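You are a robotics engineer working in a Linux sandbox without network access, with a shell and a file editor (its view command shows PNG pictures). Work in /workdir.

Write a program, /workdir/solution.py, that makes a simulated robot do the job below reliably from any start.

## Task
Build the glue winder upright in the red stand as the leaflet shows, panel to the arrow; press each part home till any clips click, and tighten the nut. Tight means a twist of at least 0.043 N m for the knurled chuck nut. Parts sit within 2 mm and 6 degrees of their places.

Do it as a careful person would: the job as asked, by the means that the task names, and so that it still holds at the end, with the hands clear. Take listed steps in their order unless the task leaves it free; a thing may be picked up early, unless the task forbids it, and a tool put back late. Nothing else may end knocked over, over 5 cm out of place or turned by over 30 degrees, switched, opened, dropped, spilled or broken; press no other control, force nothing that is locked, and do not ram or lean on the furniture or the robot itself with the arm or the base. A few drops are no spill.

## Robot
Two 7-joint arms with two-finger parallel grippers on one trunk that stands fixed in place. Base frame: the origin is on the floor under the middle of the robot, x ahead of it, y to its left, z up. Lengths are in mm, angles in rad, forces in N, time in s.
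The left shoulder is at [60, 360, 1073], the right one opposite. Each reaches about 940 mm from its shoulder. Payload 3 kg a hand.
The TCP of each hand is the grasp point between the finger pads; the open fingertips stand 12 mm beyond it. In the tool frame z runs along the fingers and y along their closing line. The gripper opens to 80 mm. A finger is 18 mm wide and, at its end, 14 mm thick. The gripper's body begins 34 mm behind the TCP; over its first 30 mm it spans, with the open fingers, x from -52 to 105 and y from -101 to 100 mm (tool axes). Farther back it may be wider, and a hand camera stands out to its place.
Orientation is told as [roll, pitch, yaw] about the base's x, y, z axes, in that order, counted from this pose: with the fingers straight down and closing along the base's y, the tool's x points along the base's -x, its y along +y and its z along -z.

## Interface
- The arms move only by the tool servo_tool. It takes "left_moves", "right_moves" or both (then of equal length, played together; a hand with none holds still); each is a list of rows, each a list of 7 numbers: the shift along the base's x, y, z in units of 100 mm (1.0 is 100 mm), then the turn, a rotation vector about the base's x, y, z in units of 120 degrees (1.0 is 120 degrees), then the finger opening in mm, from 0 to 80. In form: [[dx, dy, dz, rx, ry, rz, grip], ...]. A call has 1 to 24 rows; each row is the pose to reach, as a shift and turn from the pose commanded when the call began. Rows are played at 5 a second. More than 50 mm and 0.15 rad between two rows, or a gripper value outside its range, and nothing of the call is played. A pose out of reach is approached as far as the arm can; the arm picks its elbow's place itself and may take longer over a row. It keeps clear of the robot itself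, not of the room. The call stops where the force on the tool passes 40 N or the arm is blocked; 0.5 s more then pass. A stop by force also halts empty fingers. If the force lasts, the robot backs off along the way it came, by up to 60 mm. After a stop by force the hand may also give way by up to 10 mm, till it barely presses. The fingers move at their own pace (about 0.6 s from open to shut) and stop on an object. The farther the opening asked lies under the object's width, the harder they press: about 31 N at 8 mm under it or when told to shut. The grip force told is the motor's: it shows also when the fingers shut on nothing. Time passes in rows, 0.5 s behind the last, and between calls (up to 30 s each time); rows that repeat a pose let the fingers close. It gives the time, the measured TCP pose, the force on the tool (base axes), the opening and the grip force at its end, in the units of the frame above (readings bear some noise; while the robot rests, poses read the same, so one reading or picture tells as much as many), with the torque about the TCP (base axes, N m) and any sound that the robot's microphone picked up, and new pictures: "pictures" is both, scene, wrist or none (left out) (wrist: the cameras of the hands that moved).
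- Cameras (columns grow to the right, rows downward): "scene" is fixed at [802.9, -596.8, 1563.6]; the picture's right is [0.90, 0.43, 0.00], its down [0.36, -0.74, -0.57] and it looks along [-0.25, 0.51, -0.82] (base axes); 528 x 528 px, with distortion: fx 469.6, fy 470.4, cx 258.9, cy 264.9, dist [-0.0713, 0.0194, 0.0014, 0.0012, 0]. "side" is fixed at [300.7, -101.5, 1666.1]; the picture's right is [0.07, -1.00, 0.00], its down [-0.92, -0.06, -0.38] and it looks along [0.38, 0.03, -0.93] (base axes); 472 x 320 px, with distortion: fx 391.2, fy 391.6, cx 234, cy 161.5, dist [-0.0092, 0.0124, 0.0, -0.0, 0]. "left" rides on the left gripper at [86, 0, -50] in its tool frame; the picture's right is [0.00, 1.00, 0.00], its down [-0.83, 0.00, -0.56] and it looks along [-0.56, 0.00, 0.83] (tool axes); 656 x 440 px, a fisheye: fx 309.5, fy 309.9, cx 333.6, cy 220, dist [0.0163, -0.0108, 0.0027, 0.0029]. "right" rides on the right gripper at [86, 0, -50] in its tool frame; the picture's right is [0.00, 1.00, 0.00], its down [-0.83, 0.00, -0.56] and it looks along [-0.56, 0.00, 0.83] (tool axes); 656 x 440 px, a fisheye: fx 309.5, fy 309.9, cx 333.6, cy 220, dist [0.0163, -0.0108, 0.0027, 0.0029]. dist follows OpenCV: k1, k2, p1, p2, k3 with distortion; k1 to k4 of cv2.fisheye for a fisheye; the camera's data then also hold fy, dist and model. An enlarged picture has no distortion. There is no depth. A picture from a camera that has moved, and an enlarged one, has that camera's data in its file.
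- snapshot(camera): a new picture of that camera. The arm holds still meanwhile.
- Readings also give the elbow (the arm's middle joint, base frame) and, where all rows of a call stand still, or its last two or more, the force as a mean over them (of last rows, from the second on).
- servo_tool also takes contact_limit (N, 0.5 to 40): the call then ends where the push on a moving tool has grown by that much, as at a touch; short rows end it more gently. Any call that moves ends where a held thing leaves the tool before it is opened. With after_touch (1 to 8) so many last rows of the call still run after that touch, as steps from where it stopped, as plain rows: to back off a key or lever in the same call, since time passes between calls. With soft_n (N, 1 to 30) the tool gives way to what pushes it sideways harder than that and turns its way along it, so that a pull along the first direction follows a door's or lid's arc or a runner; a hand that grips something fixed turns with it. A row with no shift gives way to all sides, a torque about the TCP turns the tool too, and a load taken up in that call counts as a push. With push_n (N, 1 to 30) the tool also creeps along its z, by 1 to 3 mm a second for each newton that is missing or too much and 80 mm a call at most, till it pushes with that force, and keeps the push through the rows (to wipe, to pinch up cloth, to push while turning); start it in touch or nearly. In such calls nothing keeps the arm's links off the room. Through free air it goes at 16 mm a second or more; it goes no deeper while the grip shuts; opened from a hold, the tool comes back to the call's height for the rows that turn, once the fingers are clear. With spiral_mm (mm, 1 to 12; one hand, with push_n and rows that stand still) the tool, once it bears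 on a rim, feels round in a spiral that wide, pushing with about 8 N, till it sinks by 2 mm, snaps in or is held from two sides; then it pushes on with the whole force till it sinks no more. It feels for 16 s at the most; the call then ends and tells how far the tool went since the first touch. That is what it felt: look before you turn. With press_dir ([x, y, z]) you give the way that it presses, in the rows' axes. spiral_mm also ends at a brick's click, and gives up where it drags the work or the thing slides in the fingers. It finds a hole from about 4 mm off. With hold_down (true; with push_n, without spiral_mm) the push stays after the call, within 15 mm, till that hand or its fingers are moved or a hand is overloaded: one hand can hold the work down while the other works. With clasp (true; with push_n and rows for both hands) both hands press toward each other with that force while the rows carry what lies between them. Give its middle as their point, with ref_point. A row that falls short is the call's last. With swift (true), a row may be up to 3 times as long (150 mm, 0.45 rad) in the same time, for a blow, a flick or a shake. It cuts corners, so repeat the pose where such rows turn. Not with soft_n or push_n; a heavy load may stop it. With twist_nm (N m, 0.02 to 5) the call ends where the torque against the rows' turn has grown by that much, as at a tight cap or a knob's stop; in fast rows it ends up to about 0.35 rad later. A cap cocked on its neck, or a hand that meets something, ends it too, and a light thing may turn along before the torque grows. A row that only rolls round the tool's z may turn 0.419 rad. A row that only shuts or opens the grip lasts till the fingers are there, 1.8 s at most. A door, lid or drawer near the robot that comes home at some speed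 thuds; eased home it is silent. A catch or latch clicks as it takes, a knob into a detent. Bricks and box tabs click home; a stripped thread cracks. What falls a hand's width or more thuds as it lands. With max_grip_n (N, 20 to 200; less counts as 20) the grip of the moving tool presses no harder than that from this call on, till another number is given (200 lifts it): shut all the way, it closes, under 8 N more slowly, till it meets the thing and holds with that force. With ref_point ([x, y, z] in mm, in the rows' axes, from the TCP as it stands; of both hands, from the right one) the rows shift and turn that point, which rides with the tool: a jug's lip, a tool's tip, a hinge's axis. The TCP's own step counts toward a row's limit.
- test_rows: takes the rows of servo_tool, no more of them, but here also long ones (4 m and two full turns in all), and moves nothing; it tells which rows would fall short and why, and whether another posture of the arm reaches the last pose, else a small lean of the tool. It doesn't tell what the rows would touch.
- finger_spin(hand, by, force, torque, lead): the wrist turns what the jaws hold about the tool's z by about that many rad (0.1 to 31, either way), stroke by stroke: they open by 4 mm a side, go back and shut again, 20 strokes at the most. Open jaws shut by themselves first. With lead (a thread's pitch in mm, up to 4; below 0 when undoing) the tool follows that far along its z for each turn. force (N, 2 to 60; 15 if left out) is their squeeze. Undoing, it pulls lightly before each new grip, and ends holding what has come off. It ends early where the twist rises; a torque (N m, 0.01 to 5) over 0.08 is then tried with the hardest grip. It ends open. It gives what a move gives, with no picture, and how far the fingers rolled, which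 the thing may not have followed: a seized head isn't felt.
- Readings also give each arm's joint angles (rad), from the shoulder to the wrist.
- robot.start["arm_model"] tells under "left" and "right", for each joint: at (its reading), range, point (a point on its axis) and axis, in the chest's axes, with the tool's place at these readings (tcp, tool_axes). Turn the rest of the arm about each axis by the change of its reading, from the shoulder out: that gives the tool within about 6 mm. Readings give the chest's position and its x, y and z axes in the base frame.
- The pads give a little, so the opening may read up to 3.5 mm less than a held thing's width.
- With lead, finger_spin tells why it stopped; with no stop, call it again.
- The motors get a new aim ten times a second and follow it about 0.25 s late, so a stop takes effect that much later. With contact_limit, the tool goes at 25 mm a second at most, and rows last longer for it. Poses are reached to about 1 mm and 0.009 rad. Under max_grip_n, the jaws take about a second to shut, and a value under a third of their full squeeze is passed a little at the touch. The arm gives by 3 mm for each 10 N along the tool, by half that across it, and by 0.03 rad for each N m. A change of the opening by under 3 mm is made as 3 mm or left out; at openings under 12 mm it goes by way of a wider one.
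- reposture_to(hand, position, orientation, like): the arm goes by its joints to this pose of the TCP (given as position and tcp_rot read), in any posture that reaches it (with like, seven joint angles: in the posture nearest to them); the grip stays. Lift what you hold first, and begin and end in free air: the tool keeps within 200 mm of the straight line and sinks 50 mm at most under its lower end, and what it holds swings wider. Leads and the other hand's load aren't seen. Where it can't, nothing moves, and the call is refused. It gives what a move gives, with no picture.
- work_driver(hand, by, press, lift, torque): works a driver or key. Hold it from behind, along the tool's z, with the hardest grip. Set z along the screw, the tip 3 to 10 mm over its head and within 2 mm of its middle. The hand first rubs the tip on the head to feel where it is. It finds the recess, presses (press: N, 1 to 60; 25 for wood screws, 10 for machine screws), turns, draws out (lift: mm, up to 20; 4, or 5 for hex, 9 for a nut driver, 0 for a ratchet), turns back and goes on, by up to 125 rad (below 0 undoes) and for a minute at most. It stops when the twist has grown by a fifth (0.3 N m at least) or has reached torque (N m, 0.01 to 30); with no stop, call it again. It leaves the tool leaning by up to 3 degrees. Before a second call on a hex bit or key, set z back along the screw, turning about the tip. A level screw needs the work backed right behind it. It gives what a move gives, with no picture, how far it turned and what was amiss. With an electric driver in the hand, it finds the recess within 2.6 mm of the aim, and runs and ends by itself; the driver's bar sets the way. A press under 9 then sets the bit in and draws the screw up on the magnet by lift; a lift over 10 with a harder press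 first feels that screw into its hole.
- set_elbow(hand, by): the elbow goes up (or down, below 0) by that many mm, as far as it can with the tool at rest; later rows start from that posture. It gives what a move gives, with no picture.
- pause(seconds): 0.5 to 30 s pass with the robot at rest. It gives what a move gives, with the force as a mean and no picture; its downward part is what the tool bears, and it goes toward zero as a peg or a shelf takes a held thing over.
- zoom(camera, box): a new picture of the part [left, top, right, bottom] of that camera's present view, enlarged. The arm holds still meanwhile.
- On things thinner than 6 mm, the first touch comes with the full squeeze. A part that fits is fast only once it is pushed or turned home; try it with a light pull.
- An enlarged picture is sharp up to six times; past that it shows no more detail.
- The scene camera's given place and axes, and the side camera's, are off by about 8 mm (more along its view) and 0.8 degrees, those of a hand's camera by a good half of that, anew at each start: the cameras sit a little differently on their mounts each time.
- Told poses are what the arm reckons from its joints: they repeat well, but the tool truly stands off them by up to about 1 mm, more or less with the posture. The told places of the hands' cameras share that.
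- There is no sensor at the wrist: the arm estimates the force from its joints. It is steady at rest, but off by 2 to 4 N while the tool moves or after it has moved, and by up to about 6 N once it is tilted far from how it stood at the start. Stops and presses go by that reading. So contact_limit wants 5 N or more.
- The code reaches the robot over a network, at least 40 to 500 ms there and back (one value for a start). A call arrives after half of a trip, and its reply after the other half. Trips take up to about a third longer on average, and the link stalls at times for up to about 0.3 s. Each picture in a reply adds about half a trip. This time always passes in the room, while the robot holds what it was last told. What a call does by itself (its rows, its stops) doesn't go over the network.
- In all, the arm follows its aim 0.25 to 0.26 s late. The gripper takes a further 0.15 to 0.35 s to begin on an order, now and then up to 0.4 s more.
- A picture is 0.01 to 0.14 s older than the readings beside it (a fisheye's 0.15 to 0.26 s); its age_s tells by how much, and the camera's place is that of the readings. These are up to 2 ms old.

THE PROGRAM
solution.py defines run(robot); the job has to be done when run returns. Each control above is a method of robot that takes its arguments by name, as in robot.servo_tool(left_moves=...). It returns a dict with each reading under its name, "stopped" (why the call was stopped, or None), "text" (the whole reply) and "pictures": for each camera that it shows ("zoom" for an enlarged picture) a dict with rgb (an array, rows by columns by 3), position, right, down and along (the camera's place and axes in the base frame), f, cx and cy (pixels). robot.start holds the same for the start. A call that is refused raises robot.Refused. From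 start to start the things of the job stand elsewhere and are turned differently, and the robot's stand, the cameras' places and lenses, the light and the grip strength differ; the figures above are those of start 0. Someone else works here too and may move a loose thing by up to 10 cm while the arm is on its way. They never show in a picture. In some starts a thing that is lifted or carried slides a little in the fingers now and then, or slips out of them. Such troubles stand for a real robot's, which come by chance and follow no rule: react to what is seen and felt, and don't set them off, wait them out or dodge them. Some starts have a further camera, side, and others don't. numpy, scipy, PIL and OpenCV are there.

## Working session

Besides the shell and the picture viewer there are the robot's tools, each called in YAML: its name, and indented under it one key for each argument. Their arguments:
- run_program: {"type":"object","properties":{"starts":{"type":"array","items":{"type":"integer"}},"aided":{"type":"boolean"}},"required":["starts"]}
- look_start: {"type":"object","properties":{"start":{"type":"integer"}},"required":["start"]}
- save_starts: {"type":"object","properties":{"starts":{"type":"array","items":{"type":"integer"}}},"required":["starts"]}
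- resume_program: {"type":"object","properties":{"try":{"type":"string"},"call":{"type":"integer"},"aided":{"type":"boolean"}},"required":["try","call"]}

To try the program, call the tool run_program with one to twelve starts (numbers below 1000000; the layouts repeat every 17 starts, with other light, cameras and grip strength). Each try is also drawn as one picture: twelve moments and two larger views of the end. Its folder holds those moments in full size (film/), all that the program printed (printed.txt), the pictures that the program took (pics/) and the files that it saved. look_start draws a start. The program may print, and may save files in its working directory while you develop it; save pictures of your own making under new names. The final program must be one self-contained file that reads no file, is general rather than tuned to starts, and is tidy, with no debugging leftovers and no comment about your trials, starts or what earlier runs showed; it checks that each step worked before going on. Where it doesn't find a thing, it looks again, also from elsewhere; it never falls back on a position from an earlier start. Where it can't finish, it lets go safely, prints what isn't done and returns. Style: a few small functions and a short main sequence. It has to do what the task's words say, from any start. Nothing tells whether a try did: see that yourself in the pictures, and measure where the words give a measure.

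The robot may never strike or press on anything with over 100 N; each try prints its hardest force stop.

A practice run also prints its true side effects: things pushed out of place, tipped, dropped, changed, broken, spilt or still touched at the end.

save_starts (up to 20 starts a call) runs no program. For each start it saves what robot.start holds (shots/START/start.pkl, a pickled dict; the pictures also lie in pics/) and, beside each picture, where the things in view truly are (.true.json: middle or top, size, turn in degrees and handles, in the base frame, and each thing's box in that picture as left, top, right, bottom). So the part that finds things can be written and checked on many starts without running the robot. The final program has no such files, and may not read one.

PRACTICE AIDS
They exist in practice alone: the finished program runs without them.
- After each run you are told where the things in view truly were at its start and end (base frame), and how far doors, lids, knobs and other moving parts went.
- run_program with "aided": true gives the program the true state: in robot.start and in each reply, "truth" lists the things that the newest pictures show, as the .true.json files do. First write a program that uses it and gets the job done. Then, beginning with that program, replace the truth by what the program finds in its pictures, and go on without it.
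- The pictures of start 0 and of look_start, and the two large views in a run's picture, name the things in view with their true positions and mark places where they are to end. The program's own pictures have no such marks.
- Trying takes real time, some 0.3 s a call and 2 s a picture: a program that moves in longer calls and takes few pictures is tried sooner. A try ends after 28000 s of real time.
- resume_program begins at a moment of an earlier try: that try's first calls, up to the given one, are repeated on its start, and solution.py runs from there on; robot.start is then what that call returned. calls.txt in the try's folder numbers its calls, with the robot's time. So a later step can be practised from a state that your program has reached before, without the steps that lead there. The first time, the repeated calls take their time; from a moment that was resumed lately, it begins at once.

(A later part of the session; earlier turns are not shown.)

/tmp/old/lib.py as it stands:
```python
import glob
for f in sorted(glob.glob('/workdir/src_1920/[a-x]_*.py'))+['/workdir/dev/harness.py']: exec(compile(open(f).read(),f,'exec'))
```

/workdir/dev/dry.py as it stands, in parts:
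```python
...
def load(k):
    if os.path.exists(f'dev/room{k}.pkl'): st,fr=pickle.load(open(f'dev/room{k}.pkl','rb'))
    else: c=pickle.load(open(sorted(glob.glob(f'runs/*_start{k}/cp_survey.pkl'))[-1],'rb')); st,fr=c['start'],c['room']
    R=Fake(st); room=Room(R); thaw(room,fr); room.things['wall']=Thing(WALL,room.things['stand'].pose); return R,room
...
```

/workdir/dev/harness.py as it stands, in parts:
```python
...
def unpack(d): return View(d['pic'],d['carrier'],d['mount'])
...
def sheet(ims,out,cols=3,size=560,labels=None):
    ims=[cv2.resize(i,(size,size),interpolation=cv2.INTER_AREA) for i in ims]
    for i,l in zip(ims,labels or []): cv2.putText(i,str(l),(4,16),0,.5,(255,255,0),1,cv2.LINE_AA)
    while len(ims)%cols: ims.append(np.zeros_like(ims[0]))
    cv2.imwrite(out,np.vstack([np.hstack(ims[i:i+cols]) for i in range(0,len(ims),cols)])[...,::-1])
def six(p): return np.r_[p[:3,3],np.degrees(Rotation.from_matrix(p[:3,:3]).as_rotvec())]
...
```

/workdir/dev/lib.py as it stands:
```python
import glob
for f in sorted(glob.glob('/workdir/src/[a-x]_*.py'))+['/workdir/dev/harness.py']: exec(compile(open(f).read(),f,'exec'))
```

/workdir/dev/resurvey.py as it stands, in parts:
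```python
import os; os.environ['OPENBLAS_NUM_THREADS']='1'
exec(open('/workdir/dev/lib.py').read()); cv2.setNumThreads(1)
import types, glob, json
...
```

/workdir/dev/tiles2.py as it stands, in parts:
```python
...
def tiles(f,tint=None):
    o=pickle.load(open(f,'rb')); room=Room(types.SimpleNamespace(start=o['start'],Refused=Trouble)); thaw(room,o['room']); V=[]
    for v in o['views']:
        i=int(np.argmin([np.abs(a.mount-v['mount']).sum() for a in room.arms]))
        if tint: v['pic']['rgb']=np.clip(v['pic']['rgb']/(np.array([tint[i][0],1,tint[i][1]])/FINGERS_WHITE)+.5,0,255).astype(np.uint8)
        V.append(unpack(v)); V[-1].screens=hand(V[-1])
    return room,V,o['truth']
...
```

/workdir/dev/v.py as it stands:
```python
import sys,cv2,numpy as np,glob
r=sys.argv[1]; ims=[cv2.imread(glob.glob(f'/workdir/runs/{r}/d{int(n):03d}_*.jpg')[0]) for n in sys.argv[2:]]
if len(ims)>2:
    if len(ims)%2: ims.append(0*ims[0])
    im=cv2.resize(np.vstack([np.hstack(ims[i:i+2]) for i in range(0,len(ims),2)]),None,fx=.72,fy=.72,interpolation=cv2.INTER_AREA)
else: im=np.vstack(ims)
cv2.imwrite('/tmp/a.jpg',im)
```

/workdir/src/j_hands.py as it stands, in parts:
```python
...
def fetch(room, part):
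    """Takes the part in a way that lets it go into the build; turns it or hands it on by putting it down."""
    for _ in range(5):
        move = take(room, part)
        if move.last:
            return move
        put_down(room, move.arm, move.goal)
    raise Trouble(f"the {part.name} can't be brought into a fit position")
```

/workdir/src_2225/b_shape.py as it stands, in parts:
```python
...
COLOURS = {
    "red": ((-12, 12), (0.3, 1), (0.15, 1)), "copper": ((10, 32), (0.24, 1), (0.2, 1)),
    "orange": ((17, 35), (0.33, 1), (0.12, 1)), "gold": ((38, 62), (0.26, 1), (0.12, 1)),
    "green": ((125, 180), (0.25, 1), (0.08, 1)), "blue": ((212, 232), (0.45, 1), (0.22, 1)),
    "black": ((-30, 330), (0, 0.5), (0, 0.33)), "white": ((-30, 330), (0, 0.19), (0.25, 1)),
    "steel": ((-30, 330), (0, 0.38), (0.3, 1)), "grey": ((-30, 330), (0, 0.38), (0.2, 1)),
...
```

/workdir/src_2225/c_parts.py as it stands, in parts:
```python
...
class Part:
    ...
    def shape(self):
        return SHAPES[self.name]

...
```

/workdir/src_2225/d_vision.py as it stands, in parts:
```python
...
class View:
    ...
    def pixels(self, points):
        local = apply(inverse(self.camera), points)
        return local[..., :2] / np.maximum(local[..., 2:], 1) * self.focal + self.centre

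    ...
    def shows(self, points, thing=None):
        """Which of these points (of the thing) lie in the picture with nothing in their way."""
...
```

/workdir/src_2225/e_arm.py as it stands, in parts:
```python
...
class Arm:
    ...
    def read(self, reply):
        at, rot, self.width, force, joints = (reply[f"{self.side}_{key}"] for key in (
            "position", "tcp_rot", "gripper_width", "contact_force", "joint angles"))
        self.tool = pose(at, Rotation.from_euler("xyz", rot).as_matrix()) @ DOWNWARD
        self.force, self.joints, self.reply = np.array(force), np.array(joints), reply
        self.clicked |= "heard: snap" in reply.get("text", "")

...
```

```bash
cd /workdir; F='^  File\|^    return\|^Traceback\|^    [a-z~]*[ (]\|^    ~\|^$\|^TROUBLE'; echo == 89; awk '/checkpoint cell call/{f=1} f' runs/046_start89/log.txt | grep -v "$F" | cut -c1-200 | head -70;  echo == 96; awk '/checkpoint rod call/{f=1} f' runs/046_start96/log.txt | grep -v "$F" | cut -c1-200 | head -70; echo == 98; grep "rod stands" runs/046_start98/log.txt;  awk '/checkpoint tighten/{f=1} f' runs/046_start98/log.txt | cut -c1-200 | tail -12
```

```text
== 89
checkpoint cell call 331 t None cpu 267 MB 492
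<run_path>.Trouble: the control board is nowhere to be seen
<run_path>.Trouble: the control board is nowhere to be seen
<run_path>.Trouble: the control board is nowhere to be seen
<run_path>.Trouble: the control board is nowhere to be seen
<run_path>.Trouble: the control board is nowhere to be seen
<run_path>.Trouble: the control board is nowhere to be seen
<run_path>.Trouble: the control board is nowhere to be seen
== 96
checkpoint rod call 524 t None cpu 198 MB 499
nut right 210/40L-8S0 last []
  shown 0.57
 measure nut True moved [ 0.89 -0.24  1.09] 1.4 [866.58  11.05 740.77   0.    -0.     0.64] low 0.44 
nut right 210/45L8S0 last []
    home_in [-0.26 -0.1   1.75] [ 1.9 -0.4  1.1] None
    home_in [ 0.74  0.   -0.05] [ 2.9 -0.4  0.4] None
    home_in [-0.36  0.3   0.15] [ 1.7 -1.7  1.1] None
  width 14.7 of 16.0 43.0
 sight 542 moved [-0.84 -0.46 -3.24  1.23 -0.62  0.91] build [ 0.36  0.18 -1.94] in stand [ -5.05 -11.16 238.56  10.22   0.17 -58.77] last [  0.47   0.43 128.13   8.52  -3.23   0.12] 0.47
 sight 545 moved [ 0.1   1.48  5.57  1.84  1.88 -0.73] build [-0.06 -0.67  3.73] in stand [ -3.08 -11.54 210.5   11.88   2.16 -59.49] last [  0.55   0.45 128.14   8.56  -3.32   0.12] 0.26
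 sight 547 moved [-0.14 -0.67 -1.96  0.03  0.1   0.11] build [-0.08  0.03  1.36] in stand [ -3.52 -11.35 207.14  11.96   2.22 -59.37] last [  0.43   0.34 128.12   8.38  -3.24   0.12] 0.38
  peck rod [ -0.4    0.11  75.73   0.04   0.21 -59.21] h -2.77 [ 1.9 -1.7 -0.2]
   # 550 servo_tool stopped in row 18 (right hand): the force on the tool changed by as much as was asked; the commanded pose now lies on the row's line, as far along as the tool got
   # 553 servo_tool stopped in row 5 (right hand): the force on the tool changed by as much as was asked; the commanded pose now lies on the row's line, as far along as the tool got
 sight 555 moved [-0.55  0.21 -0.31 -2.03  2.66 -1.01] build [ 0.02  0.24 -1.62] in stand [  0.08   0.78 164.2   -0.69   3.44 -59.75] last [  0.49   0.37 128.12   8.39  -3.32   0.11] 0.36
  peck chuck body [  0.18   0.87  46.39  -0.69   3.5  -59.75] h 27.69 [ 0.4 -0.3  4.6]
  peck chuck body [ -0.61   0.56  21.66  -0.11   0.05 -59.96] h 2.96 [ 0.4 -2.  14. ]
  peck chuck body [ -0.09   0.56  21.14   0.15   0.37 -59.94] h 2.44 [-0.3 -2.2 16. ]
 sight 563 moved [ 0.18 -0.72 -0.34 -1.55  0.89 -0.  ] build [-0.09  0.14 -0.5 ] in stand [ -0.34  -0.8  139.42  -0.98   1.86 -59.87] last [  0.5    0.36 128.12   8.37  -3.35   0.11] 0.39
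  peck chuck body [ -0.55   1.17  21.26   0.06  -0.11 -60.04] h 2.56 [ 1.1 -2.7 13.6]
  peck chuck body [ -0.79   0.52  20.03   0.39   0.39 -59.94] h 1.33 [ 1.7 -1.6 12.4]
  peck chuck body [  0.09   0.41  19.96   0.1   -0.1  -59.89] h 1.26 [ 2.2 -2.  11.7]
 sight 571 moved [ 0.14 -0.22  1.74 -1.27 -0.56 -0.62] build [ 0.16 -0.57  0.49] in stand [ -0.31  -0.09 139.79  -1.54  -0.15 -60.6 ] last [  0.48   0.38 128.12   8.38  -3.33   0.11] 0.27
  peck chuck body [ -0.43   0.91  21.3    0.48   0.29 -60.58] h 2.60 [ 0.9 -2.7 12.3]
  peck chuck body [ -0.01  -0.05  20.62   0.14  -0.14 -60.62] h 1.92 [-0.1 -2.3 11.8]
  peck chuck body [ -0.59   1.58  20.2    0.36   0.29 -60.59] h 1.50 [-1.  -3.  11.2]
 sight 579 moved [-0.04  0.04 -0.52  0.22  0.38 -0.21] build [-0.22  0.28 -0.08] in stand [ -0.35   0.57 137.83   0.63   0.33 -60.75] last [  0.48   0.37 128.12   8.36  -3.36   0.11] 0.27
  peck chuck body [ -0.54   0.19  16.8   -0.08  -0.04 -60.73] h -1.90 [ 0.1 -1.9  5. ]
   press from 3.50
   press gone [-0.1 -0.4 -3.9] lag [-1.   -1.02 -1.18] [ 0.8  0.  -4.5] 14.4 0.4
   press gone [-0.1 -0.3 -6.1] lag [-1.07 -1.2  -0.88] [ 0.6  0.1 -4.5] 14.4 0.4
   press gone [ 0.2  0.1 -7.8] lag [-0.84 -1.01 -0.08] [ 0.5  0.1 -3.1] 14.4 0.3
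   press gone [  0.   -0.1 -11.3] lag [-0.9  -1.14 -1.08] [ 0.1  0.3 -4.3] 14.4 0.3
   # 586 servo_tool heard: thud
 sight 589 moved [-0.41 -0.6  -0.03 -1.57  1.73 -0.21] build [-0.01 -0.34  0.17] in stand [ -0.77  -0.34 122.86  -0.55   2.17 -60.94] last [  0.38   0.35 128.12   8.27  -3.43   0.1 ] 0.00
SEATED nut [ -0.    -0.38  -8.07  -0.11  -0.13 -60.73] 0.00 
<run_path>.Trouble: the nut isn't in its place
 sight 599 moved [-0.36  0.67 -1.37  0.97 -0.68  0.44] build [ 0.2   0.51 -1.38] in stand [ -0.2    0.13 130.98   0.97  -0.8    0.44] last [  0.54   0.43 128.14   8.34  -3.52   0.1 ] 0.00
nut left 30/45 last []
  shown 0.00
  shown 0.00
 measure nut False moved [ 1.84  1.19 -0.44] 0.2 [ 631.16   42.86  863.83   -0.     -0.   -105.56] low 123.50 
nut NO WAY [674.05  18.31 744.7   92.81 -33.48 -33.28]
<run_path>.Trouble: there is no way to bring the nut to its place
nut NO WAY [673.8   18.54 745.41  95.19 -34.28 -31.89]
<run_path>.Trouble: there is no way to bring the nut to its place
nut NO WAY [668.44  13.98 740.98   4.44  -9.23  -6.39]
<run_path>.Trouble: there is no way to bring the nut to its place
nut right 0/40L8S0 last []
  shown 0.24
  shown 0.20
 measure nut True moved [-0.47  0.22 -0.46] 177.6 [ 665.16   13.3   756.15 -135.64  100.17  -11.97] low -1.21 
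nut NO WAY [ 665.16   13.3   756.15 -135.64  100.17  -11.97]
<run_path>.Trouble: there is no way to bring the nut to its place
<run_path>.Trouble: the nut is nowhere to be seen
nut NO WAY [663.84   6.66 743.    33.62  89.95 114.86]
<run_path>.Trouble: there is no way to bring the nut to its place
<run_path>.Trouble: the nut is nowhere to be seen
TRUTH 
checkpoint withdraw call 1154 t 2222.4 cpu 458 MB 499
== 98
  rod stands [665.76   7.51 867.29   1.07  -2.22  -0.41]
  rod stands [665.87   7.28 867.71  -4.39  -0.25  -0.17]
  rod stands [665.79   8.13 867.25  -0.82   0.93   0.15]
    home_in [ 0.21 -0.74  2.16] [ 0.2  2.  -0.7] None
    home_in [0.61 0.16 0.76] [-0.9  0.6 -1. ] None
    home_in [-0.09 -0.44 -0.34] [0.9 0.7 0.1] None
    home_in [-0.29 -0.24 -0.44] [-0.7  0.2  0. ] None
    home_in [0.41 0.36 0.46] [-0.5  1.  -0.5] None
    home_in [0.41 0.26 0.66] [-0.1  0.1 -0.1] None
 sight 666 moved [-0.11  0.38  0.47 -0.82  0.93  0.01] build [-0.34 -0.19  0.47] in stand [ -0.27   0.78 128.08  -1.2    0.5   45.07] last [ -0.16   0.4  128.95  -0.2   -0.    44.88] 0.60
  rod stands [665.79   8.13 867.25  -0.82   0.93   0.15]
TRUTH 
checkpoint stand_rod call 666 t None cpu 213 MB 490
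TRUTH 
checkpoint withdraw call 672 t 1491.1 cpu 213 MB 490
```

```bash
cd /workdir; grep -n "missing\|^control\|checkpoint" runs/046_start89/log.txt | cut -c1-150; python3 dev/v.py 046_start96 542 555 563 579 589 599; cp /tmp/a.jpg /tmp/a96.jpg; cat > /tmp/t7.py <<'E'
exec(open('dev/lib.py').read())
t=pickle.load(open('runs/046_start89/tiles.pkl','rb')); views=[unpack(v) for v in t['views']]
c=pickle.load(open('runs/046_start89/cp_survey.pkl','rb')); print({n:six(p).round(0).tolist() for n,p in c['room']['things'].items()}, c['room']['tints'])
ims=[]
for v in views:
    for at in ((544,149,754),(550,153,754)):
      if v.shows(np.array([at],float))[0]:
        u=v.pixels(np.array(at,float)).astype(int); im=np.pad(v.rgb,((90,90),(90,90),(0,0)))[u[1]:u[1]+180,u[0]:u[0]+180]; ims.append(im); 
        px=v.rgb[u[1]-8:u[1]+8,u[0]-8:u[0]+8].reshape(-1,3); m=np.median(px,axis=0); print(m,cv2.cvtColor(np.float32(m/255)[None,None],cv2.COLOR_RGB2HSV)); break
sheet(ims,'/tmp/b.jpg',cols=max(len(ims),1),size=400); print(COLOURS)
E
timeout 100 python3 /tmp/t7.py; ls runs/046_start89/pics | tail -3
```

```text
1:missing []
3:checkpoint survey call 64 t None cpu 96 MB 492
5:checkpoint clear_round_stand call 64 t None cpu 97 MB 492
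28:checkpoint tail piece call 94 t None cpu 111 MB 492
46:checkpoint contact board call 119 t None cpu 117 MB 492
73:control board left 180/0L16S0 stopover [ 424.74    7.24  739.97   -0.     -0.   -150.  ] []
76:control board left 180/0L16S0 stopover [ 424.74    7.24  739.97   -0.     -0.   -150.  ] []
94:control board left 180/0L-16S0 stopover [ 424.74    7.24  739.97   -0.     -0.   -150.  ] []
146:checkpoint cell sleeve call 302 t None cpu 261 MB 492
166:checkpoint cell call 331 t None cpu 267 MB 492
{'stand': [665.0, 7.0, 740.0, -0.0, -0.0, -45.0], 'leaflet': [806.0, 143.0, 740.0, -0.0, -0.0, -44.0], 'next kit': [665.0, 7.0, 740.0, -0.0, -0.0, -45.0], 'wall': [665.0, 7.0, 740.0, -0.0, -0.0, -45.0], 'bolts': [665.0, 7.0, 740.0, -0.0, -0.0, -45.0], 'left board': [548.0, 103.0, 739.0, -0.0, -0.0, -45.0], 'right board': [759.0, -124.0, 740.0, -0.0, -0.0, -46.0], 'nose piece': [713.0, -217.0, 749.0, -0.0, 1.0, 133.0], 'nut': [600.0, -51.0, 740.0, 0.0, -1.0, -5.0], 'motor mount': [690.0, 207.0, 740.0, -0.0, 0.0, 17.0], 'rod': [803.0, -33.0, 745.0, -0.0, 1.0, -6.0], 'contact board': [504.0, 9.0, 752.0, -0.0, 0.0, 135.0], 'gearbox': [711.0, 92.0, 739.0, -0.0, -0.0, 37.0], 'cell': [541.0, -85.0, 738.0, 0.0, 0.0, -2.0], 'collet': [798.0, -76.0, 745.0, 1.0, 0.0, -0.0], 'bearing': [664.0, -166.0, 752.0, -0.0, 2.0, 2.0], 'control board': [545.0, 149.0, 752.0, -0.0, 1.0, 135.0], 'tail piece': [395.0, 8.0, 740.0, 2.0, 8.0, 162.0], 'housing': [865.0, -187.0, 752.0, 85.0, -38.0, -41.0], 'cell sleeve': [487.0, 217.0, 750.0, 77.0, 56.0, 56.0], 'chuck body': [543.0, -124.0, 744.0, 66.0, 75.0, 77.0], 'motor': [592.0, 10.0, 738.0, -0.0, 0.0, -135.0]} [array([1.  , 1.  , 1.03]), array([1.02, 1.  , 1.02])]
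[50. 57. 63.] [[[207.69   0.21   0.25]]]
[67. 74. 82.] [[[212.     0.18   0.32]]]
[46. 52. 58.] [[[210.     0.21   0.23]]]
[36.  62.5 52. ] [[[156.23   0.42   0.25]]]
{'red': ((-12, 12), (0.3, 1), (0.15, 1)), 'copper': ((10, 32), (0.24, 1), (0.2, 1)), 'orange': ((17, 35), (0.33, 1), (0.12, 1)), 'gold': ((38, 62), (0.26, 1), (0.12, 1)), 'green': ((125, 180), (0.25, 1), (0.08, 1)), 'blue': ((212, 232), (0.45, 1), (0.22, 1)), 'black': ((-30, 330), (0, 0.5), (0, 0.33)), 'white': ((-30, 330), (0, 0.19), (0.25, 1)), 'steel': ((-30, 330), (0, 0.38), (0.3, 1)), 'grey': ((-30, 330), (0, 0.38), (0.2, 1)), 'dull': ((-30, 330), (0, 0.4), (0, 1)), 'any': ((-30, 330), (0, 1), (0, 1))}
996_zoom.png
999_zoom.json
999_zoom.png
```

View /tmp/a96.jpg

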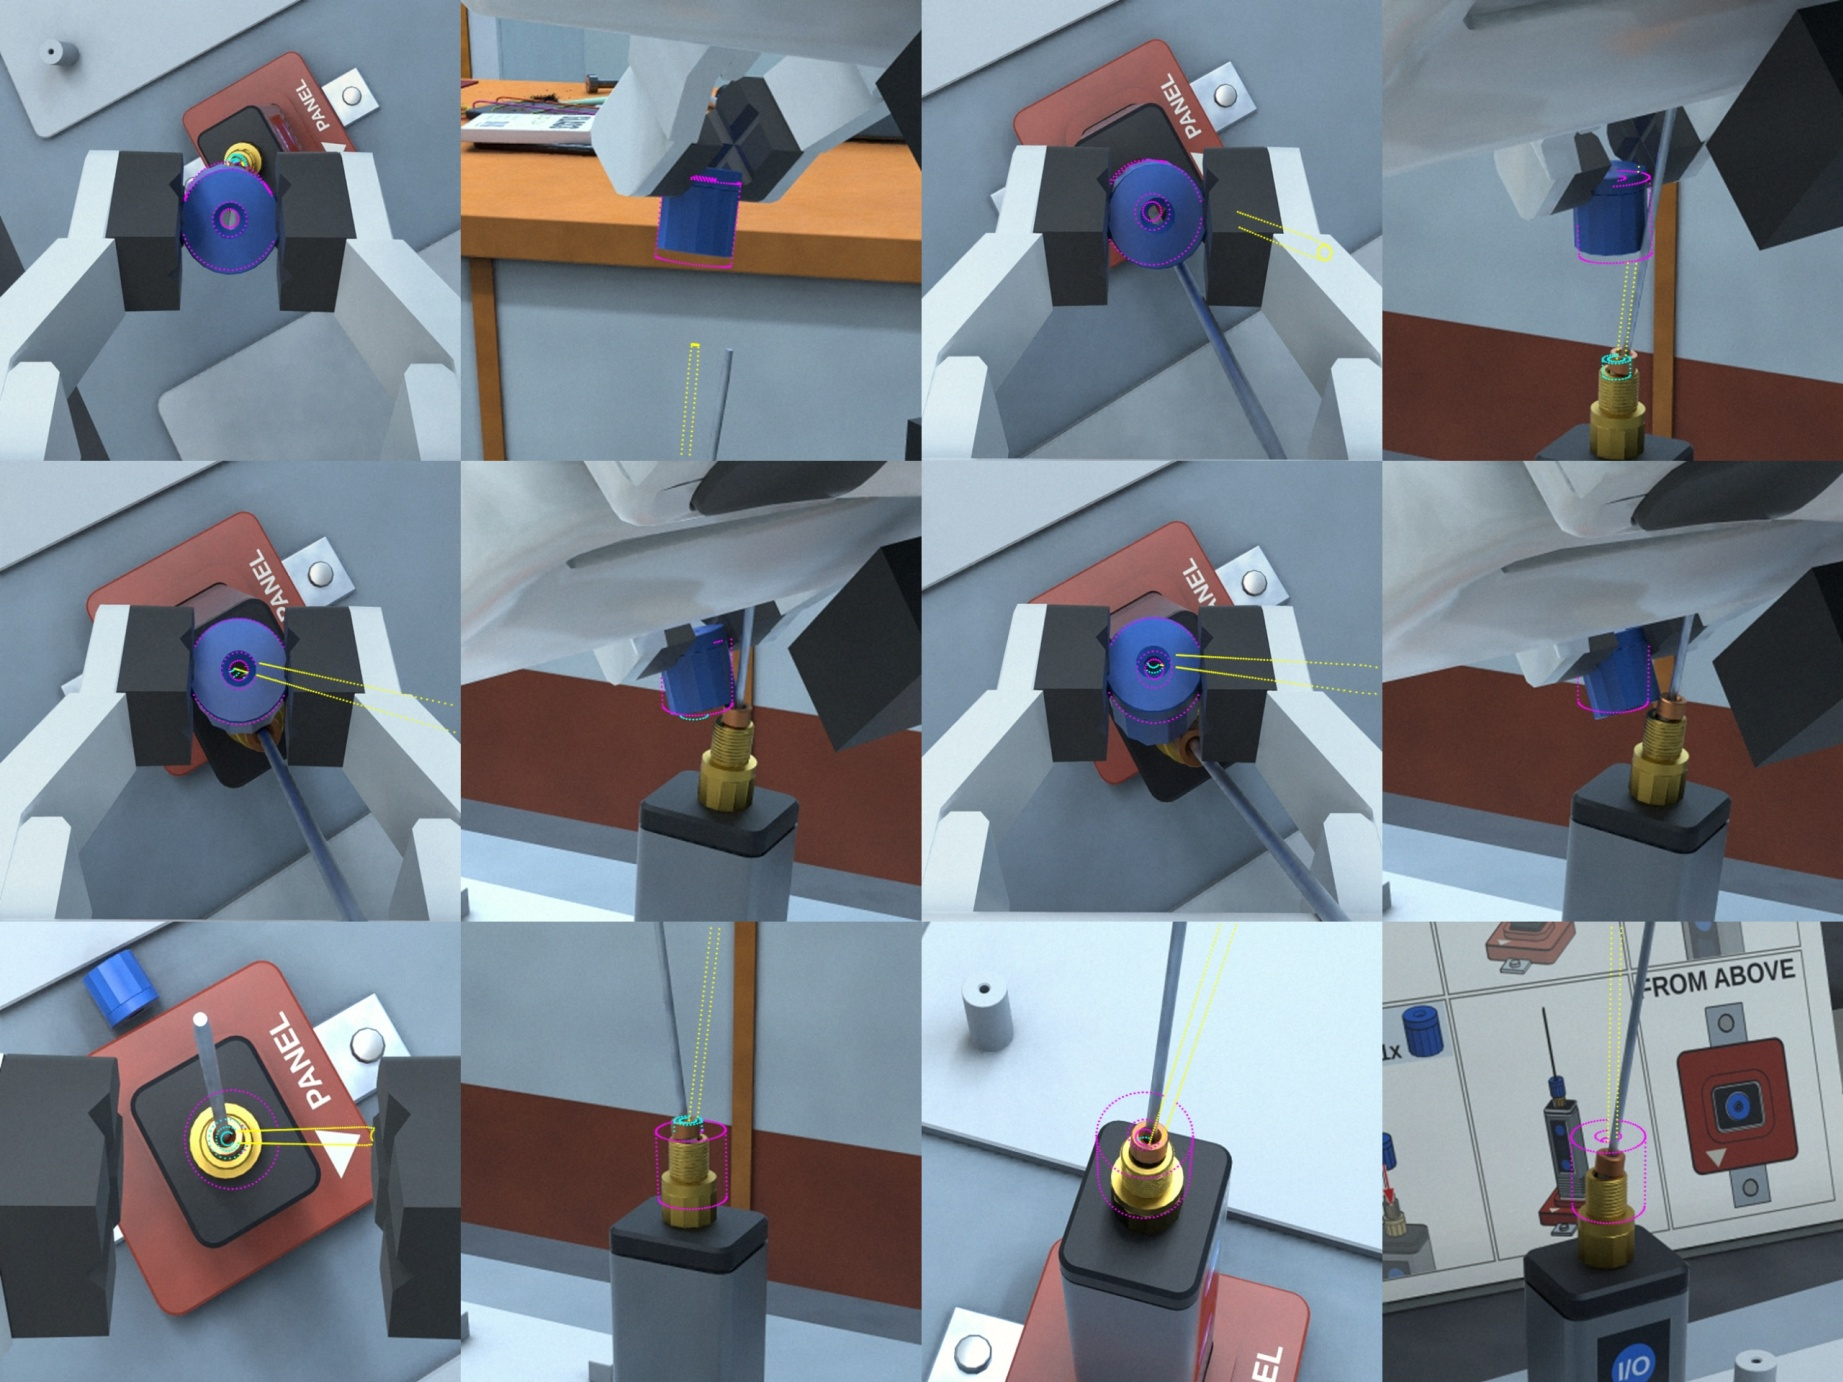

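View /tmp/b.jpg

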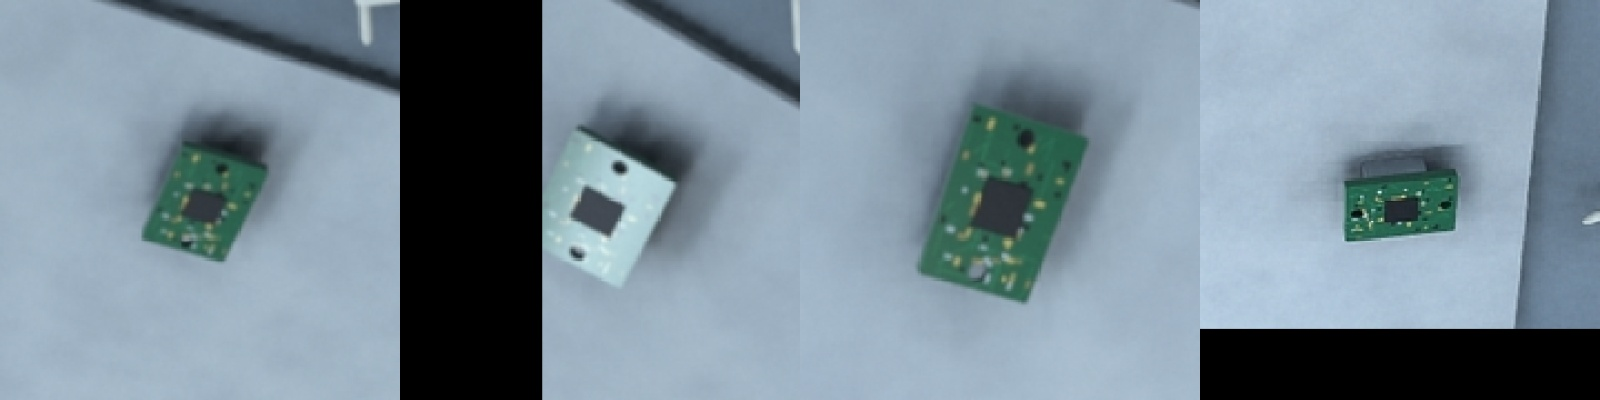

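```bash
cd /workdir; F='^  File\|^    return\|^Traceback\|^    [a-z~]*[ (]\|^    ~\|^$\|^TROUBLE'; sed -n 46,125p runs/046_start89/log.txt | grep -v "$F" | cut -c1-180; ls runs/046_start89/d*_m.jpg | xargs -n1 basename | tr '\n' ' '; echo; awk '/checkpoint collet call/{f=1} /checkpoint rod call/{f=0} f' runs/046_start96/log.txt | grep -v "$F" | cut -c1-200; grep -h "SEATED rod" runs/04[3-6]*/log.txt; grep -n -A8 '"control board": Shape' src/c_models.py
```

```text
checkpoint contact board call 119 t None cpu 117 MB 492
cell sleeve left 270/-50 last []
  shown 0.53
 measure cell sleeve True moved [ 0.3  -0.09 -0.99] 0.5 [487.26 216.89 749.42  76.45  56.7   56.7 ] low 0.07 
cell sleeve left 270/-50 last []
    home_in [-0.65 -0.32  1.97] [-1.9  1.2 -0.6] None
    home_in [ 0.35 -0.32 -0.13] [-2.2  1.1 -1.8] None
  width 0.0 of 25.0 26.4
<run_path>.Trouble: the fingers didn't get the cell sleeve
cell sleeve left 270/-50 last []
  shown 0.00
  shown 0.00
 measure cell sleeve False moved [0.21 0.07 0.91] 2.9 [487.8  217.96 750.33  77.51  54.52  54.52] low 0.98 
cell sleeve left 270/-50 last ['control board']
control board left 180/0L16S0 stopover [ 424.74    7.24  739.97   -0.     -0.   -150.  ] []
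  shown 0.52
 measure control board True moved [-0.25 -0.08  0.73] 0.8 [544.86 148.84 752.44   0.     0.   135.02] low 7.47 
control board left 180/0L16S0 stopover [ 424.74    7.24  739.97   -0.     -0.   -150.  ] []
    home_in [-0.39 -0.18  2.36] [-1.   0.9  2.3] None
    home_in [-0.19 -0.28 -0.54] [-1.   0.1  1.9] None
    home_in [-0.39 -0.18  0.46] [-0.1  0.4  3.3] None
    home_in [ 0.41  0.02 -0.14] [-1.2  0.2  2.4] None
  width 6.3 of 19.4 22.3
<run_path>.Trouble: the fingers didn't get the control board
control board left 180/0L-16S0 stopover [ 424.74    7.24  739.97   -0.     -0.   -150.  ] []
  shown 0.06
  shown 0.04
 measure control board False moved [-1.45  4.66 -1.57] 180.0 [543.41 153.5  753.62  69.05 166.23   0.  ] low 5.90 
<run_path>.Trouble: the control board is nowhere to be seen
<run_path>.Trouble: the control board is nowhere to be seen
cell sleeve left 270/-50 last []
  shown 0.57
d069_m.jpg d099_m.jpg d124_m.jpg d136_m.jpg d148_m.jpg d161_m.jpg d276_m.jpg d307_m.jpg 
checkpoint collet call 496 t None cpu 187 MB 499
rod left 330/0 last []
  shown 0.43
 measure rod True moved [-1.59 -1.09  1.22] 2.8 [749.35  29.17 745.22   0.17  -0.97   0.  ] low -0.12 
rod left 330/0 last []
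    home_in [0.19 0.55 2.04] [ 0.2 -0.2 -1.4] None
    home_in [0.09 0.55 0.34] [-0.4 -0.6 -3.1] None
  width 1.3 of 1.9 42.5
 sight 510 moved [ 0.39 -0.07 -0.3  -0.13 -0.35  0.06] build [ 0.13 -0.72 -0.32] in stand [ -0.58   1.38 148.85   0.8    0.59  59.75] last [  0.03   0.15 127.78   0.24   1.01  -0.  ] 0.66
 sight 513 moved [-0.06  0.03 -0.09  0.    0.02 -0.06] build [-0.03  0.24 -0.21] in stand [  0.55   0.35 143.98   0.8    0.6   59.69] last [  0.05   0.12 127.77   0.2    1.03  -0.  ] 0.68
  peck collet [ 0.03 -0.39 10.11 -0.34  0.25 59.69] h -3.04 [ 0.1  0.1 -1.4]
   press from 3.50
   press gone [ 0.3 -0.7 -2.2] lag [ 0.46  0.7  -0.68] [ 0.6 -0.1 -1.1] 1.3 0.3
   press gone [ 0.3 -0.6 -3.7] lag [0.67 0.31 0.26] [0.7 0.4 1.3] 1.3 0.3
   press gone [-0.5  0.4 -4. ] lag [0.08 0.89 1.44] [ 1.1 -0.5  3.7] 1.3 0.3
   press gone [ 0.8 -0.2 -4. ] lag [1.07 0.53 2.64] [ 1.1 -0.2  5.1] 1.3 0.4
 sight 524 moved [ 0.79 -0.37 -0.18  1.51 -8.99 -0.32] build [ 0.27 -0.23 -0.29] in stand [  0.47   0.47 128.13   6.07  -7.35  59.29] last [  0.02   0.07 127.66   0.23   1.01  -0.  ] 0.69
SEATED rod [ 0.44  0.4   0.08  5.34 -8.14 59.37] 0.69 
TRUTH 
SEATED rod [ 0.01  0.17 -0.03  6.49 -2.46 31.79] 0.60 
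SEATED rod [ 0.2   0.16 -0.23 -2.84  4.11 29.35] 0.58 
SEATED rod [ 0.68 -0.55 -0.08 -8.72 -0.87 59.86] 0.40 
SEATED rod [  0.41   0.57   0.1    2.78 -10.16  88.73] 0.64 
SEATED rod [ 0.03 -0.04  0.03 -4.57 -1.39 90.08] 0.41 
SEATED rod [ 0.25 -0.05 -0.09 -4.82  4.13 59.51] 0.64 
SEATED rod [ 0.36  0.26 -0.01 -0.07  3.82 29.47] 0.66 
SEATED rod [ 0.29  0.16 -0.21 -0.43  2.34 30.64] 0.66 
SEATED rod [-0.02  0.35  0.05  8.99 -1.18 59.25] 0.46 
SEATED rod [ -0.15   0.19  -0.22  -2.28   5.48 151.2 ] 0.62 
SEATED rod [ -0.39   0.29  -0.09   0.74   6.71 121.61] 0.60 
SEATED rod [ 0.46 -0.16 -0.08 -4.34  2.18 -2.73] 0.69 
SEATED rod [ 0.42 -0.48 -0.14 -3.67  4.58 60.21] 0.67 
SEATED rod [-0.27  0.39 -0.12  4.17  2.61 59.36] 0.71 
SEATED rod [-0.28 -0.06 -0.09 -0.33  4.65 30.63] 0.63 
SEATED rod [ 0.06 -0.27 -0.13 -2.97  0.17 30.  ] 0.61 
SEATED rod [ 0.44  0.4   0.08  5.34 -8.14 59.37] 0.69 
SEATED rod [-0.12 -0.29 -0.15 -4.73  3.08 30.71] 0.60 
46:    "control board": Shape(
47-        solid("green", (0, 0), (0, 26.6, 19.4, 0.7), (2.45, 26.6, 19.4, 0.7), (2.45, 8, 8, 0),
48-              "black", (2.75, 8, 8, 0), (2.75, 0)),
49-        *at_pins("green", (2.45, 3), (0, 3))),
50-    "motor mount": Shape(
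51-        solid("orange", (0, 0), (0, 26.4, 19.25, 1.15), (13.9, 26.4, 19.25, 1.15), (13.9, 16, 12.5, 1),
52-              (5, 16, 12.5, 1), (5, 0)),
53-        *at_pins("orange", (13.9, 3.05), (0, 3.05))),
54-    "motor": Shape(solid(
```

```bash
cd /workdir; python3 dev/v.py 046_start89 148 161; cp /tmp/a.jpg /tmp/a89.jpg; python3 - <<'E'
import cv2,glob,json,numpy as np,re
exec(open('/workdir/dev/lib.py').read())
ims=[];labs=[]
for n in range(160,215):
    f=f'/workdir/runs/046_start89/pics/{n:03d}_zoom.png'
    try: j=json.load(open(f.replace('.png','.json')))
    except Exception: continue
    im=cv2.imread(f)[...,::-1]; d=np.array([550,153,754])-np.array(j['position']); z=d@np.array(j['along'])
    u=np.array([d@np.array(j['right']),d@np.array(j['down'])])/z*j['f']+(j['cx'],j['cy']); r=int(35*j['f']/z)
    if 0<u[0]<im.shape[1] and 0<u[1]<im.shape[0]:
        u=u.astype(int); ims.append(np.ascontiguousarray(np.pad(im,((r,r),(r,r),(0,0)))[u[1]:u[1]+2*r,u[0]:u[0]+2*r])); labs.append(n)
sheet(ims[:12],'/tmp/b.jpg',cols=6,size=300,labels=labs)
E
python3 dev/v.py 046_start96 524 542
```

```text
(no output)
```

View /tmp/a89.jpg

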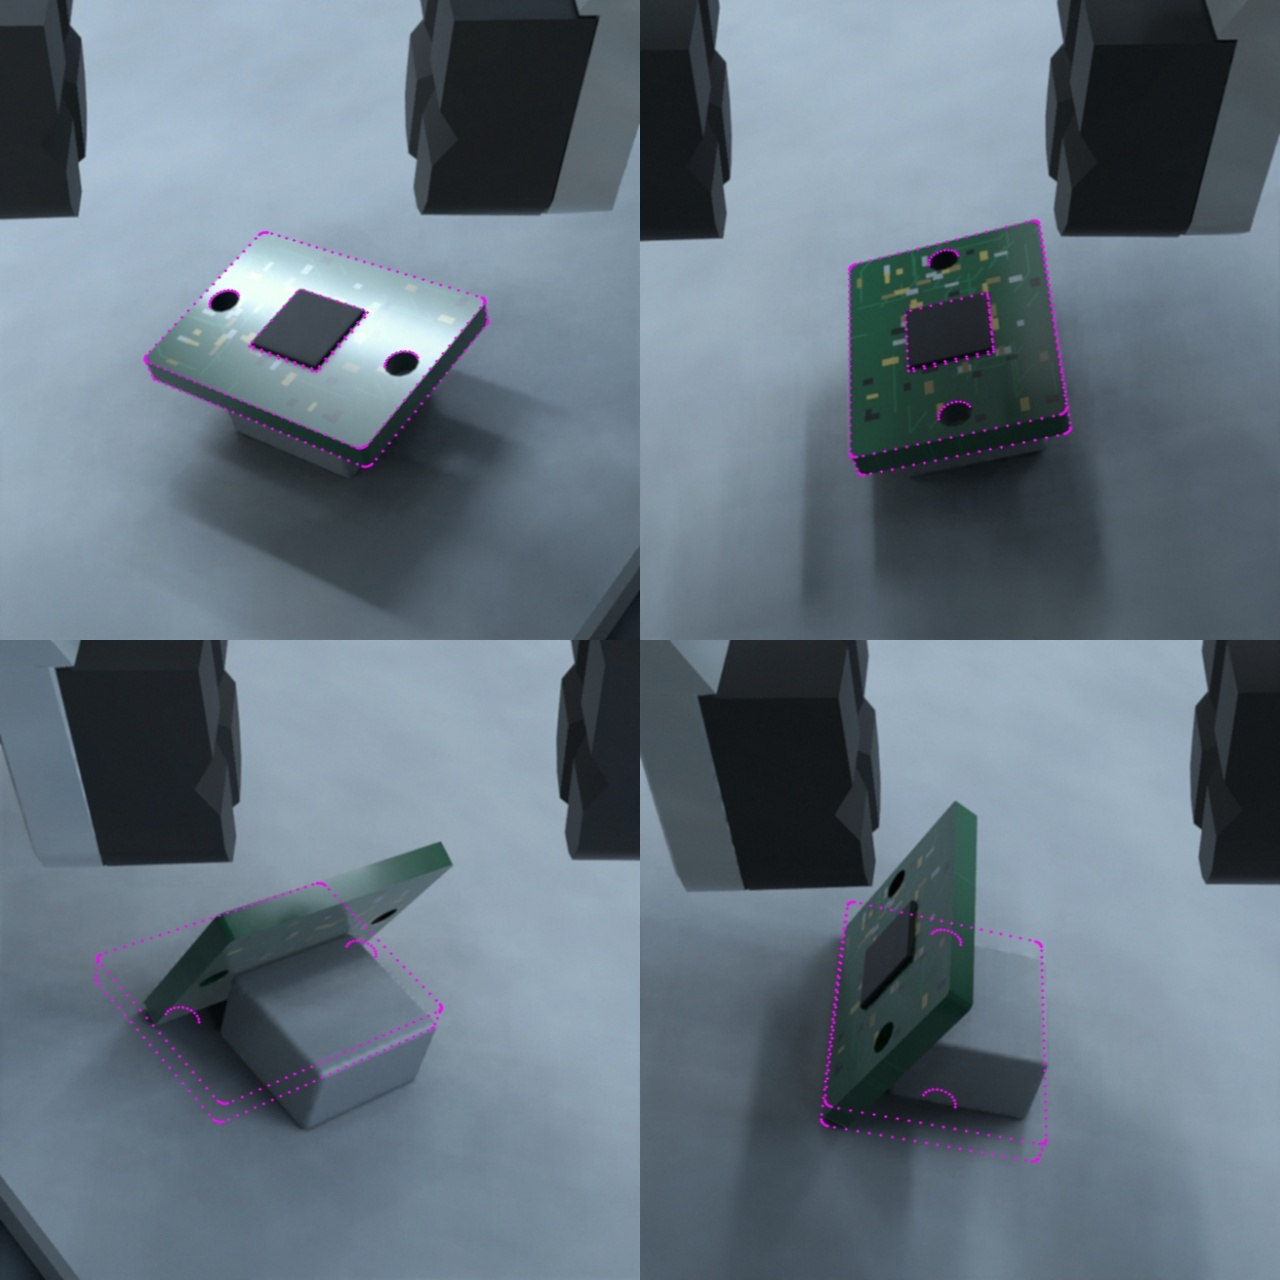

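View /tmp/b.jpg

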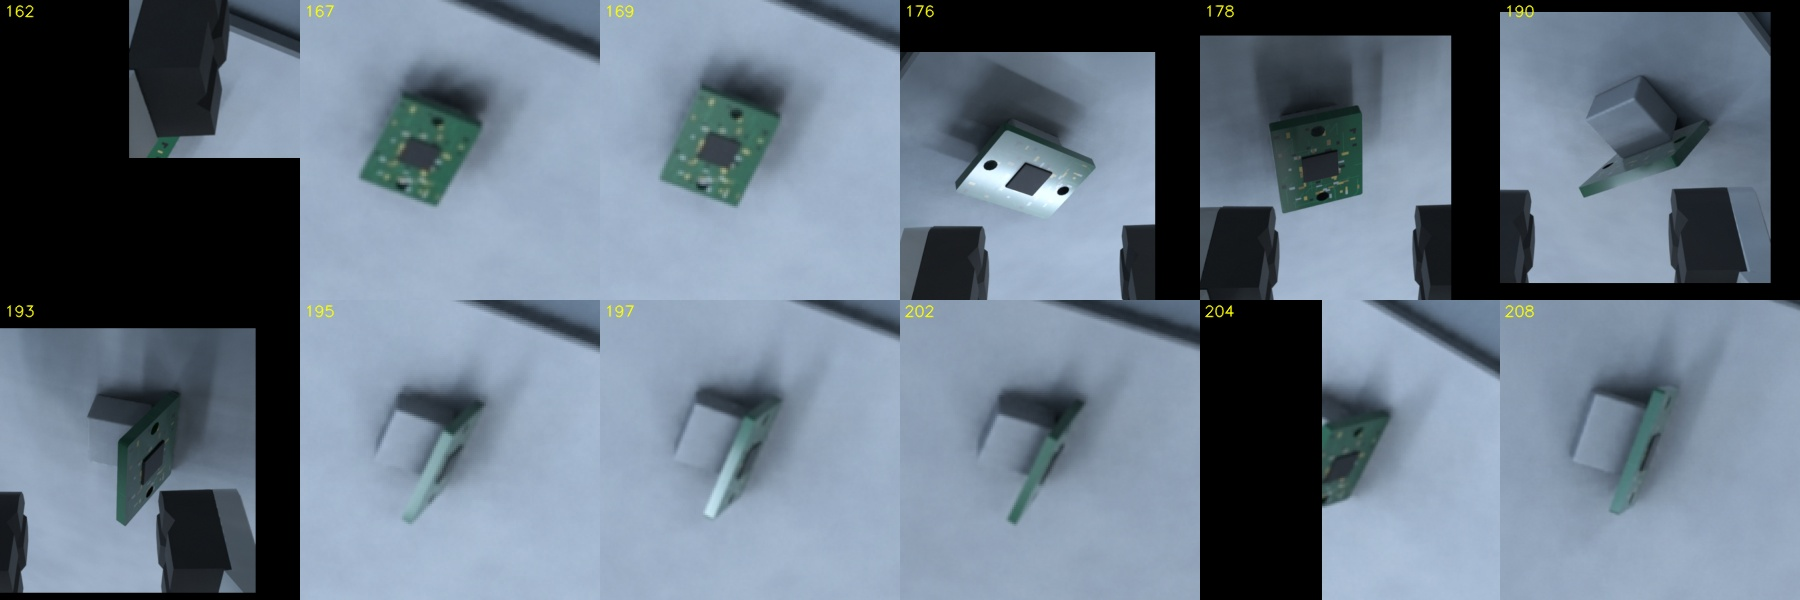

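View /tmp/a.jpg

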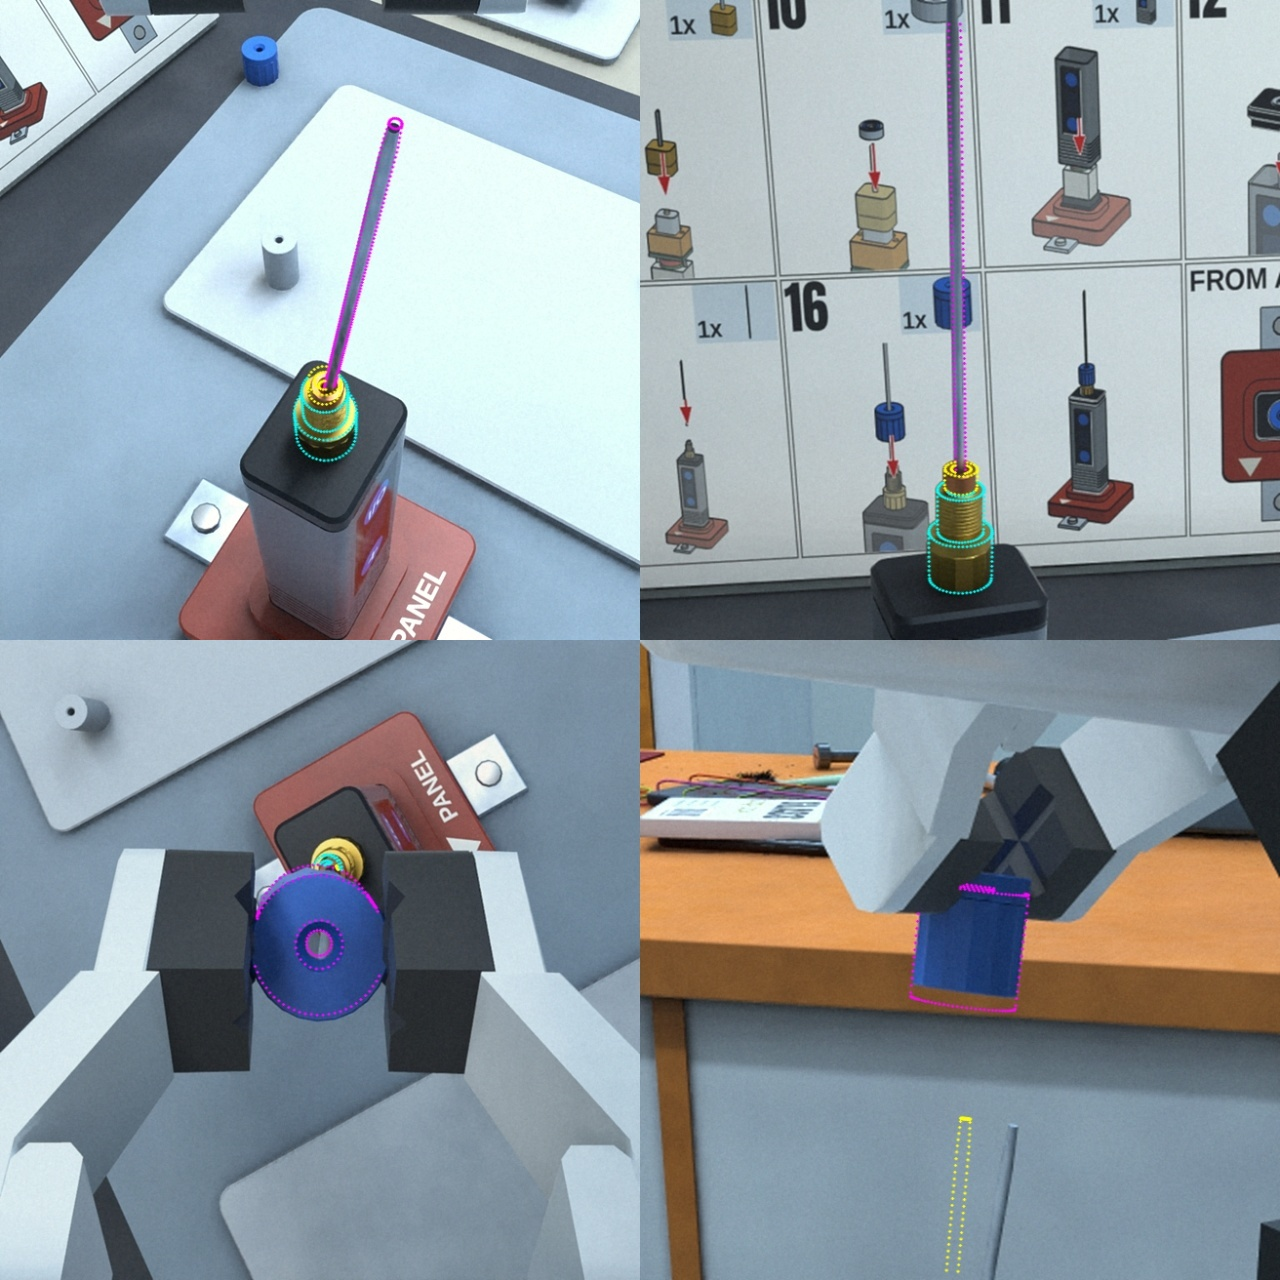

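```bash
cd /workdir; for d in runs/04[2-6]*; do [ -f $d/cp_rod.pkl ] || continue; echo -n "${d#runs/} "; awk '/checkpoint rod call/{f=1} /checkpoint nut call/{f=0} f&&/peck rod/{g=1} f&&g&&/stopped in row/{printf "STOP "} f&&/peck rod/{printf "r "} f&&/peck chuck/{printf "c "}' $d/log.txt; echo -n " | "; grep -B1 "rod stands" $d/log.txt | tail -2 | head -1 | sed 's/.*in stand//; s/last.*//'; done; grep -h "^control board\|^contact board" runs/04[0-6]*/log.txt | awk '{print $1,$4,$5}' | sort | uniq -c
```

```text
042_start68 r c  |  [ -0.54   0.44 128.16  -0.21  -0.23  44.58] 
042_start70 r c  |  [  0.46  -0.18 128.27   0.49   0.92  45.27] 
042_start72 r c  |  [ -0.21   0.01 128.25  -0.15   0.44  46.11] 
042_start75 r c  | 043_start100 r c  |  [  0.01  -0.74 128.1   -0.82   0.32  44.86] 
043_start69 r c  |  [ -0.44   0.78 127.76  -1.3   -0.22  44.65] 
043_start71 r  | 043_start77 r c  |  [  0.17  -0.83 128.18   0.52  -0.14  44.63] 
043_start82 r c  |  [ -0.52  -0.24 128.18  -1.49  -0.38  90.33] 
044_start109 r c  |  [ -0.98   0.26 128.16   1.02  -1.36  42.28] 
044_start76 r c  |  [  0.06  -0.56 128.23   0.51  -0.91  44.5 ] 
044_start78 r c  |  [ -0.31   0.16 128.34   0.03  -0.79  45.57] 
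044_start88 r r r r r r c c  |  [  0.93  -0.13 128.4   -0.43   0.6   45.53] 
045_start80 r c  |  [  0.21  -0.57 128.1    0.53  -0.65  89.92] 
045_start84 r c  |  [ -0.5   -0.48 128.09  -1.07  -0.02  89.75] 
045_start90 r c  |  [  0.03   0.04 128.45   0.12   0.01  45.19] 
045_start91 r c  |  [  0.71  -0.62 127.81   0.95   0.38  44.23] 
046_start74 r c  |  [  0.05  -0.65 128.24   0.06   0.03  45.15] 
046_start85 r c  |  [ -0.27   0.44 128.13  -0.34  -0.25  44.4 ] 
046_start87 r c  |  [  0.09   0.3  128.32  -0.32   0.01  45.86] 
046_start96 r STOP STOP c c c c c c c c c c  | 046_start98 r c  |  [ -0.27   0.78 128.08  -1.2    0.5   45.07] 
     12 contact 0/0 last
     60 contact 180/0 last
      1 contact WAY [629.67
      1 contact WAY [630.16
      1 contact WAY [630.69
      1 contact WAY [630.94
      6 control 0/0 last
     62 control 180/0 last
      1 control 180/0L-16S0 stopover
      2 control 180/0L16S0 stopover
```

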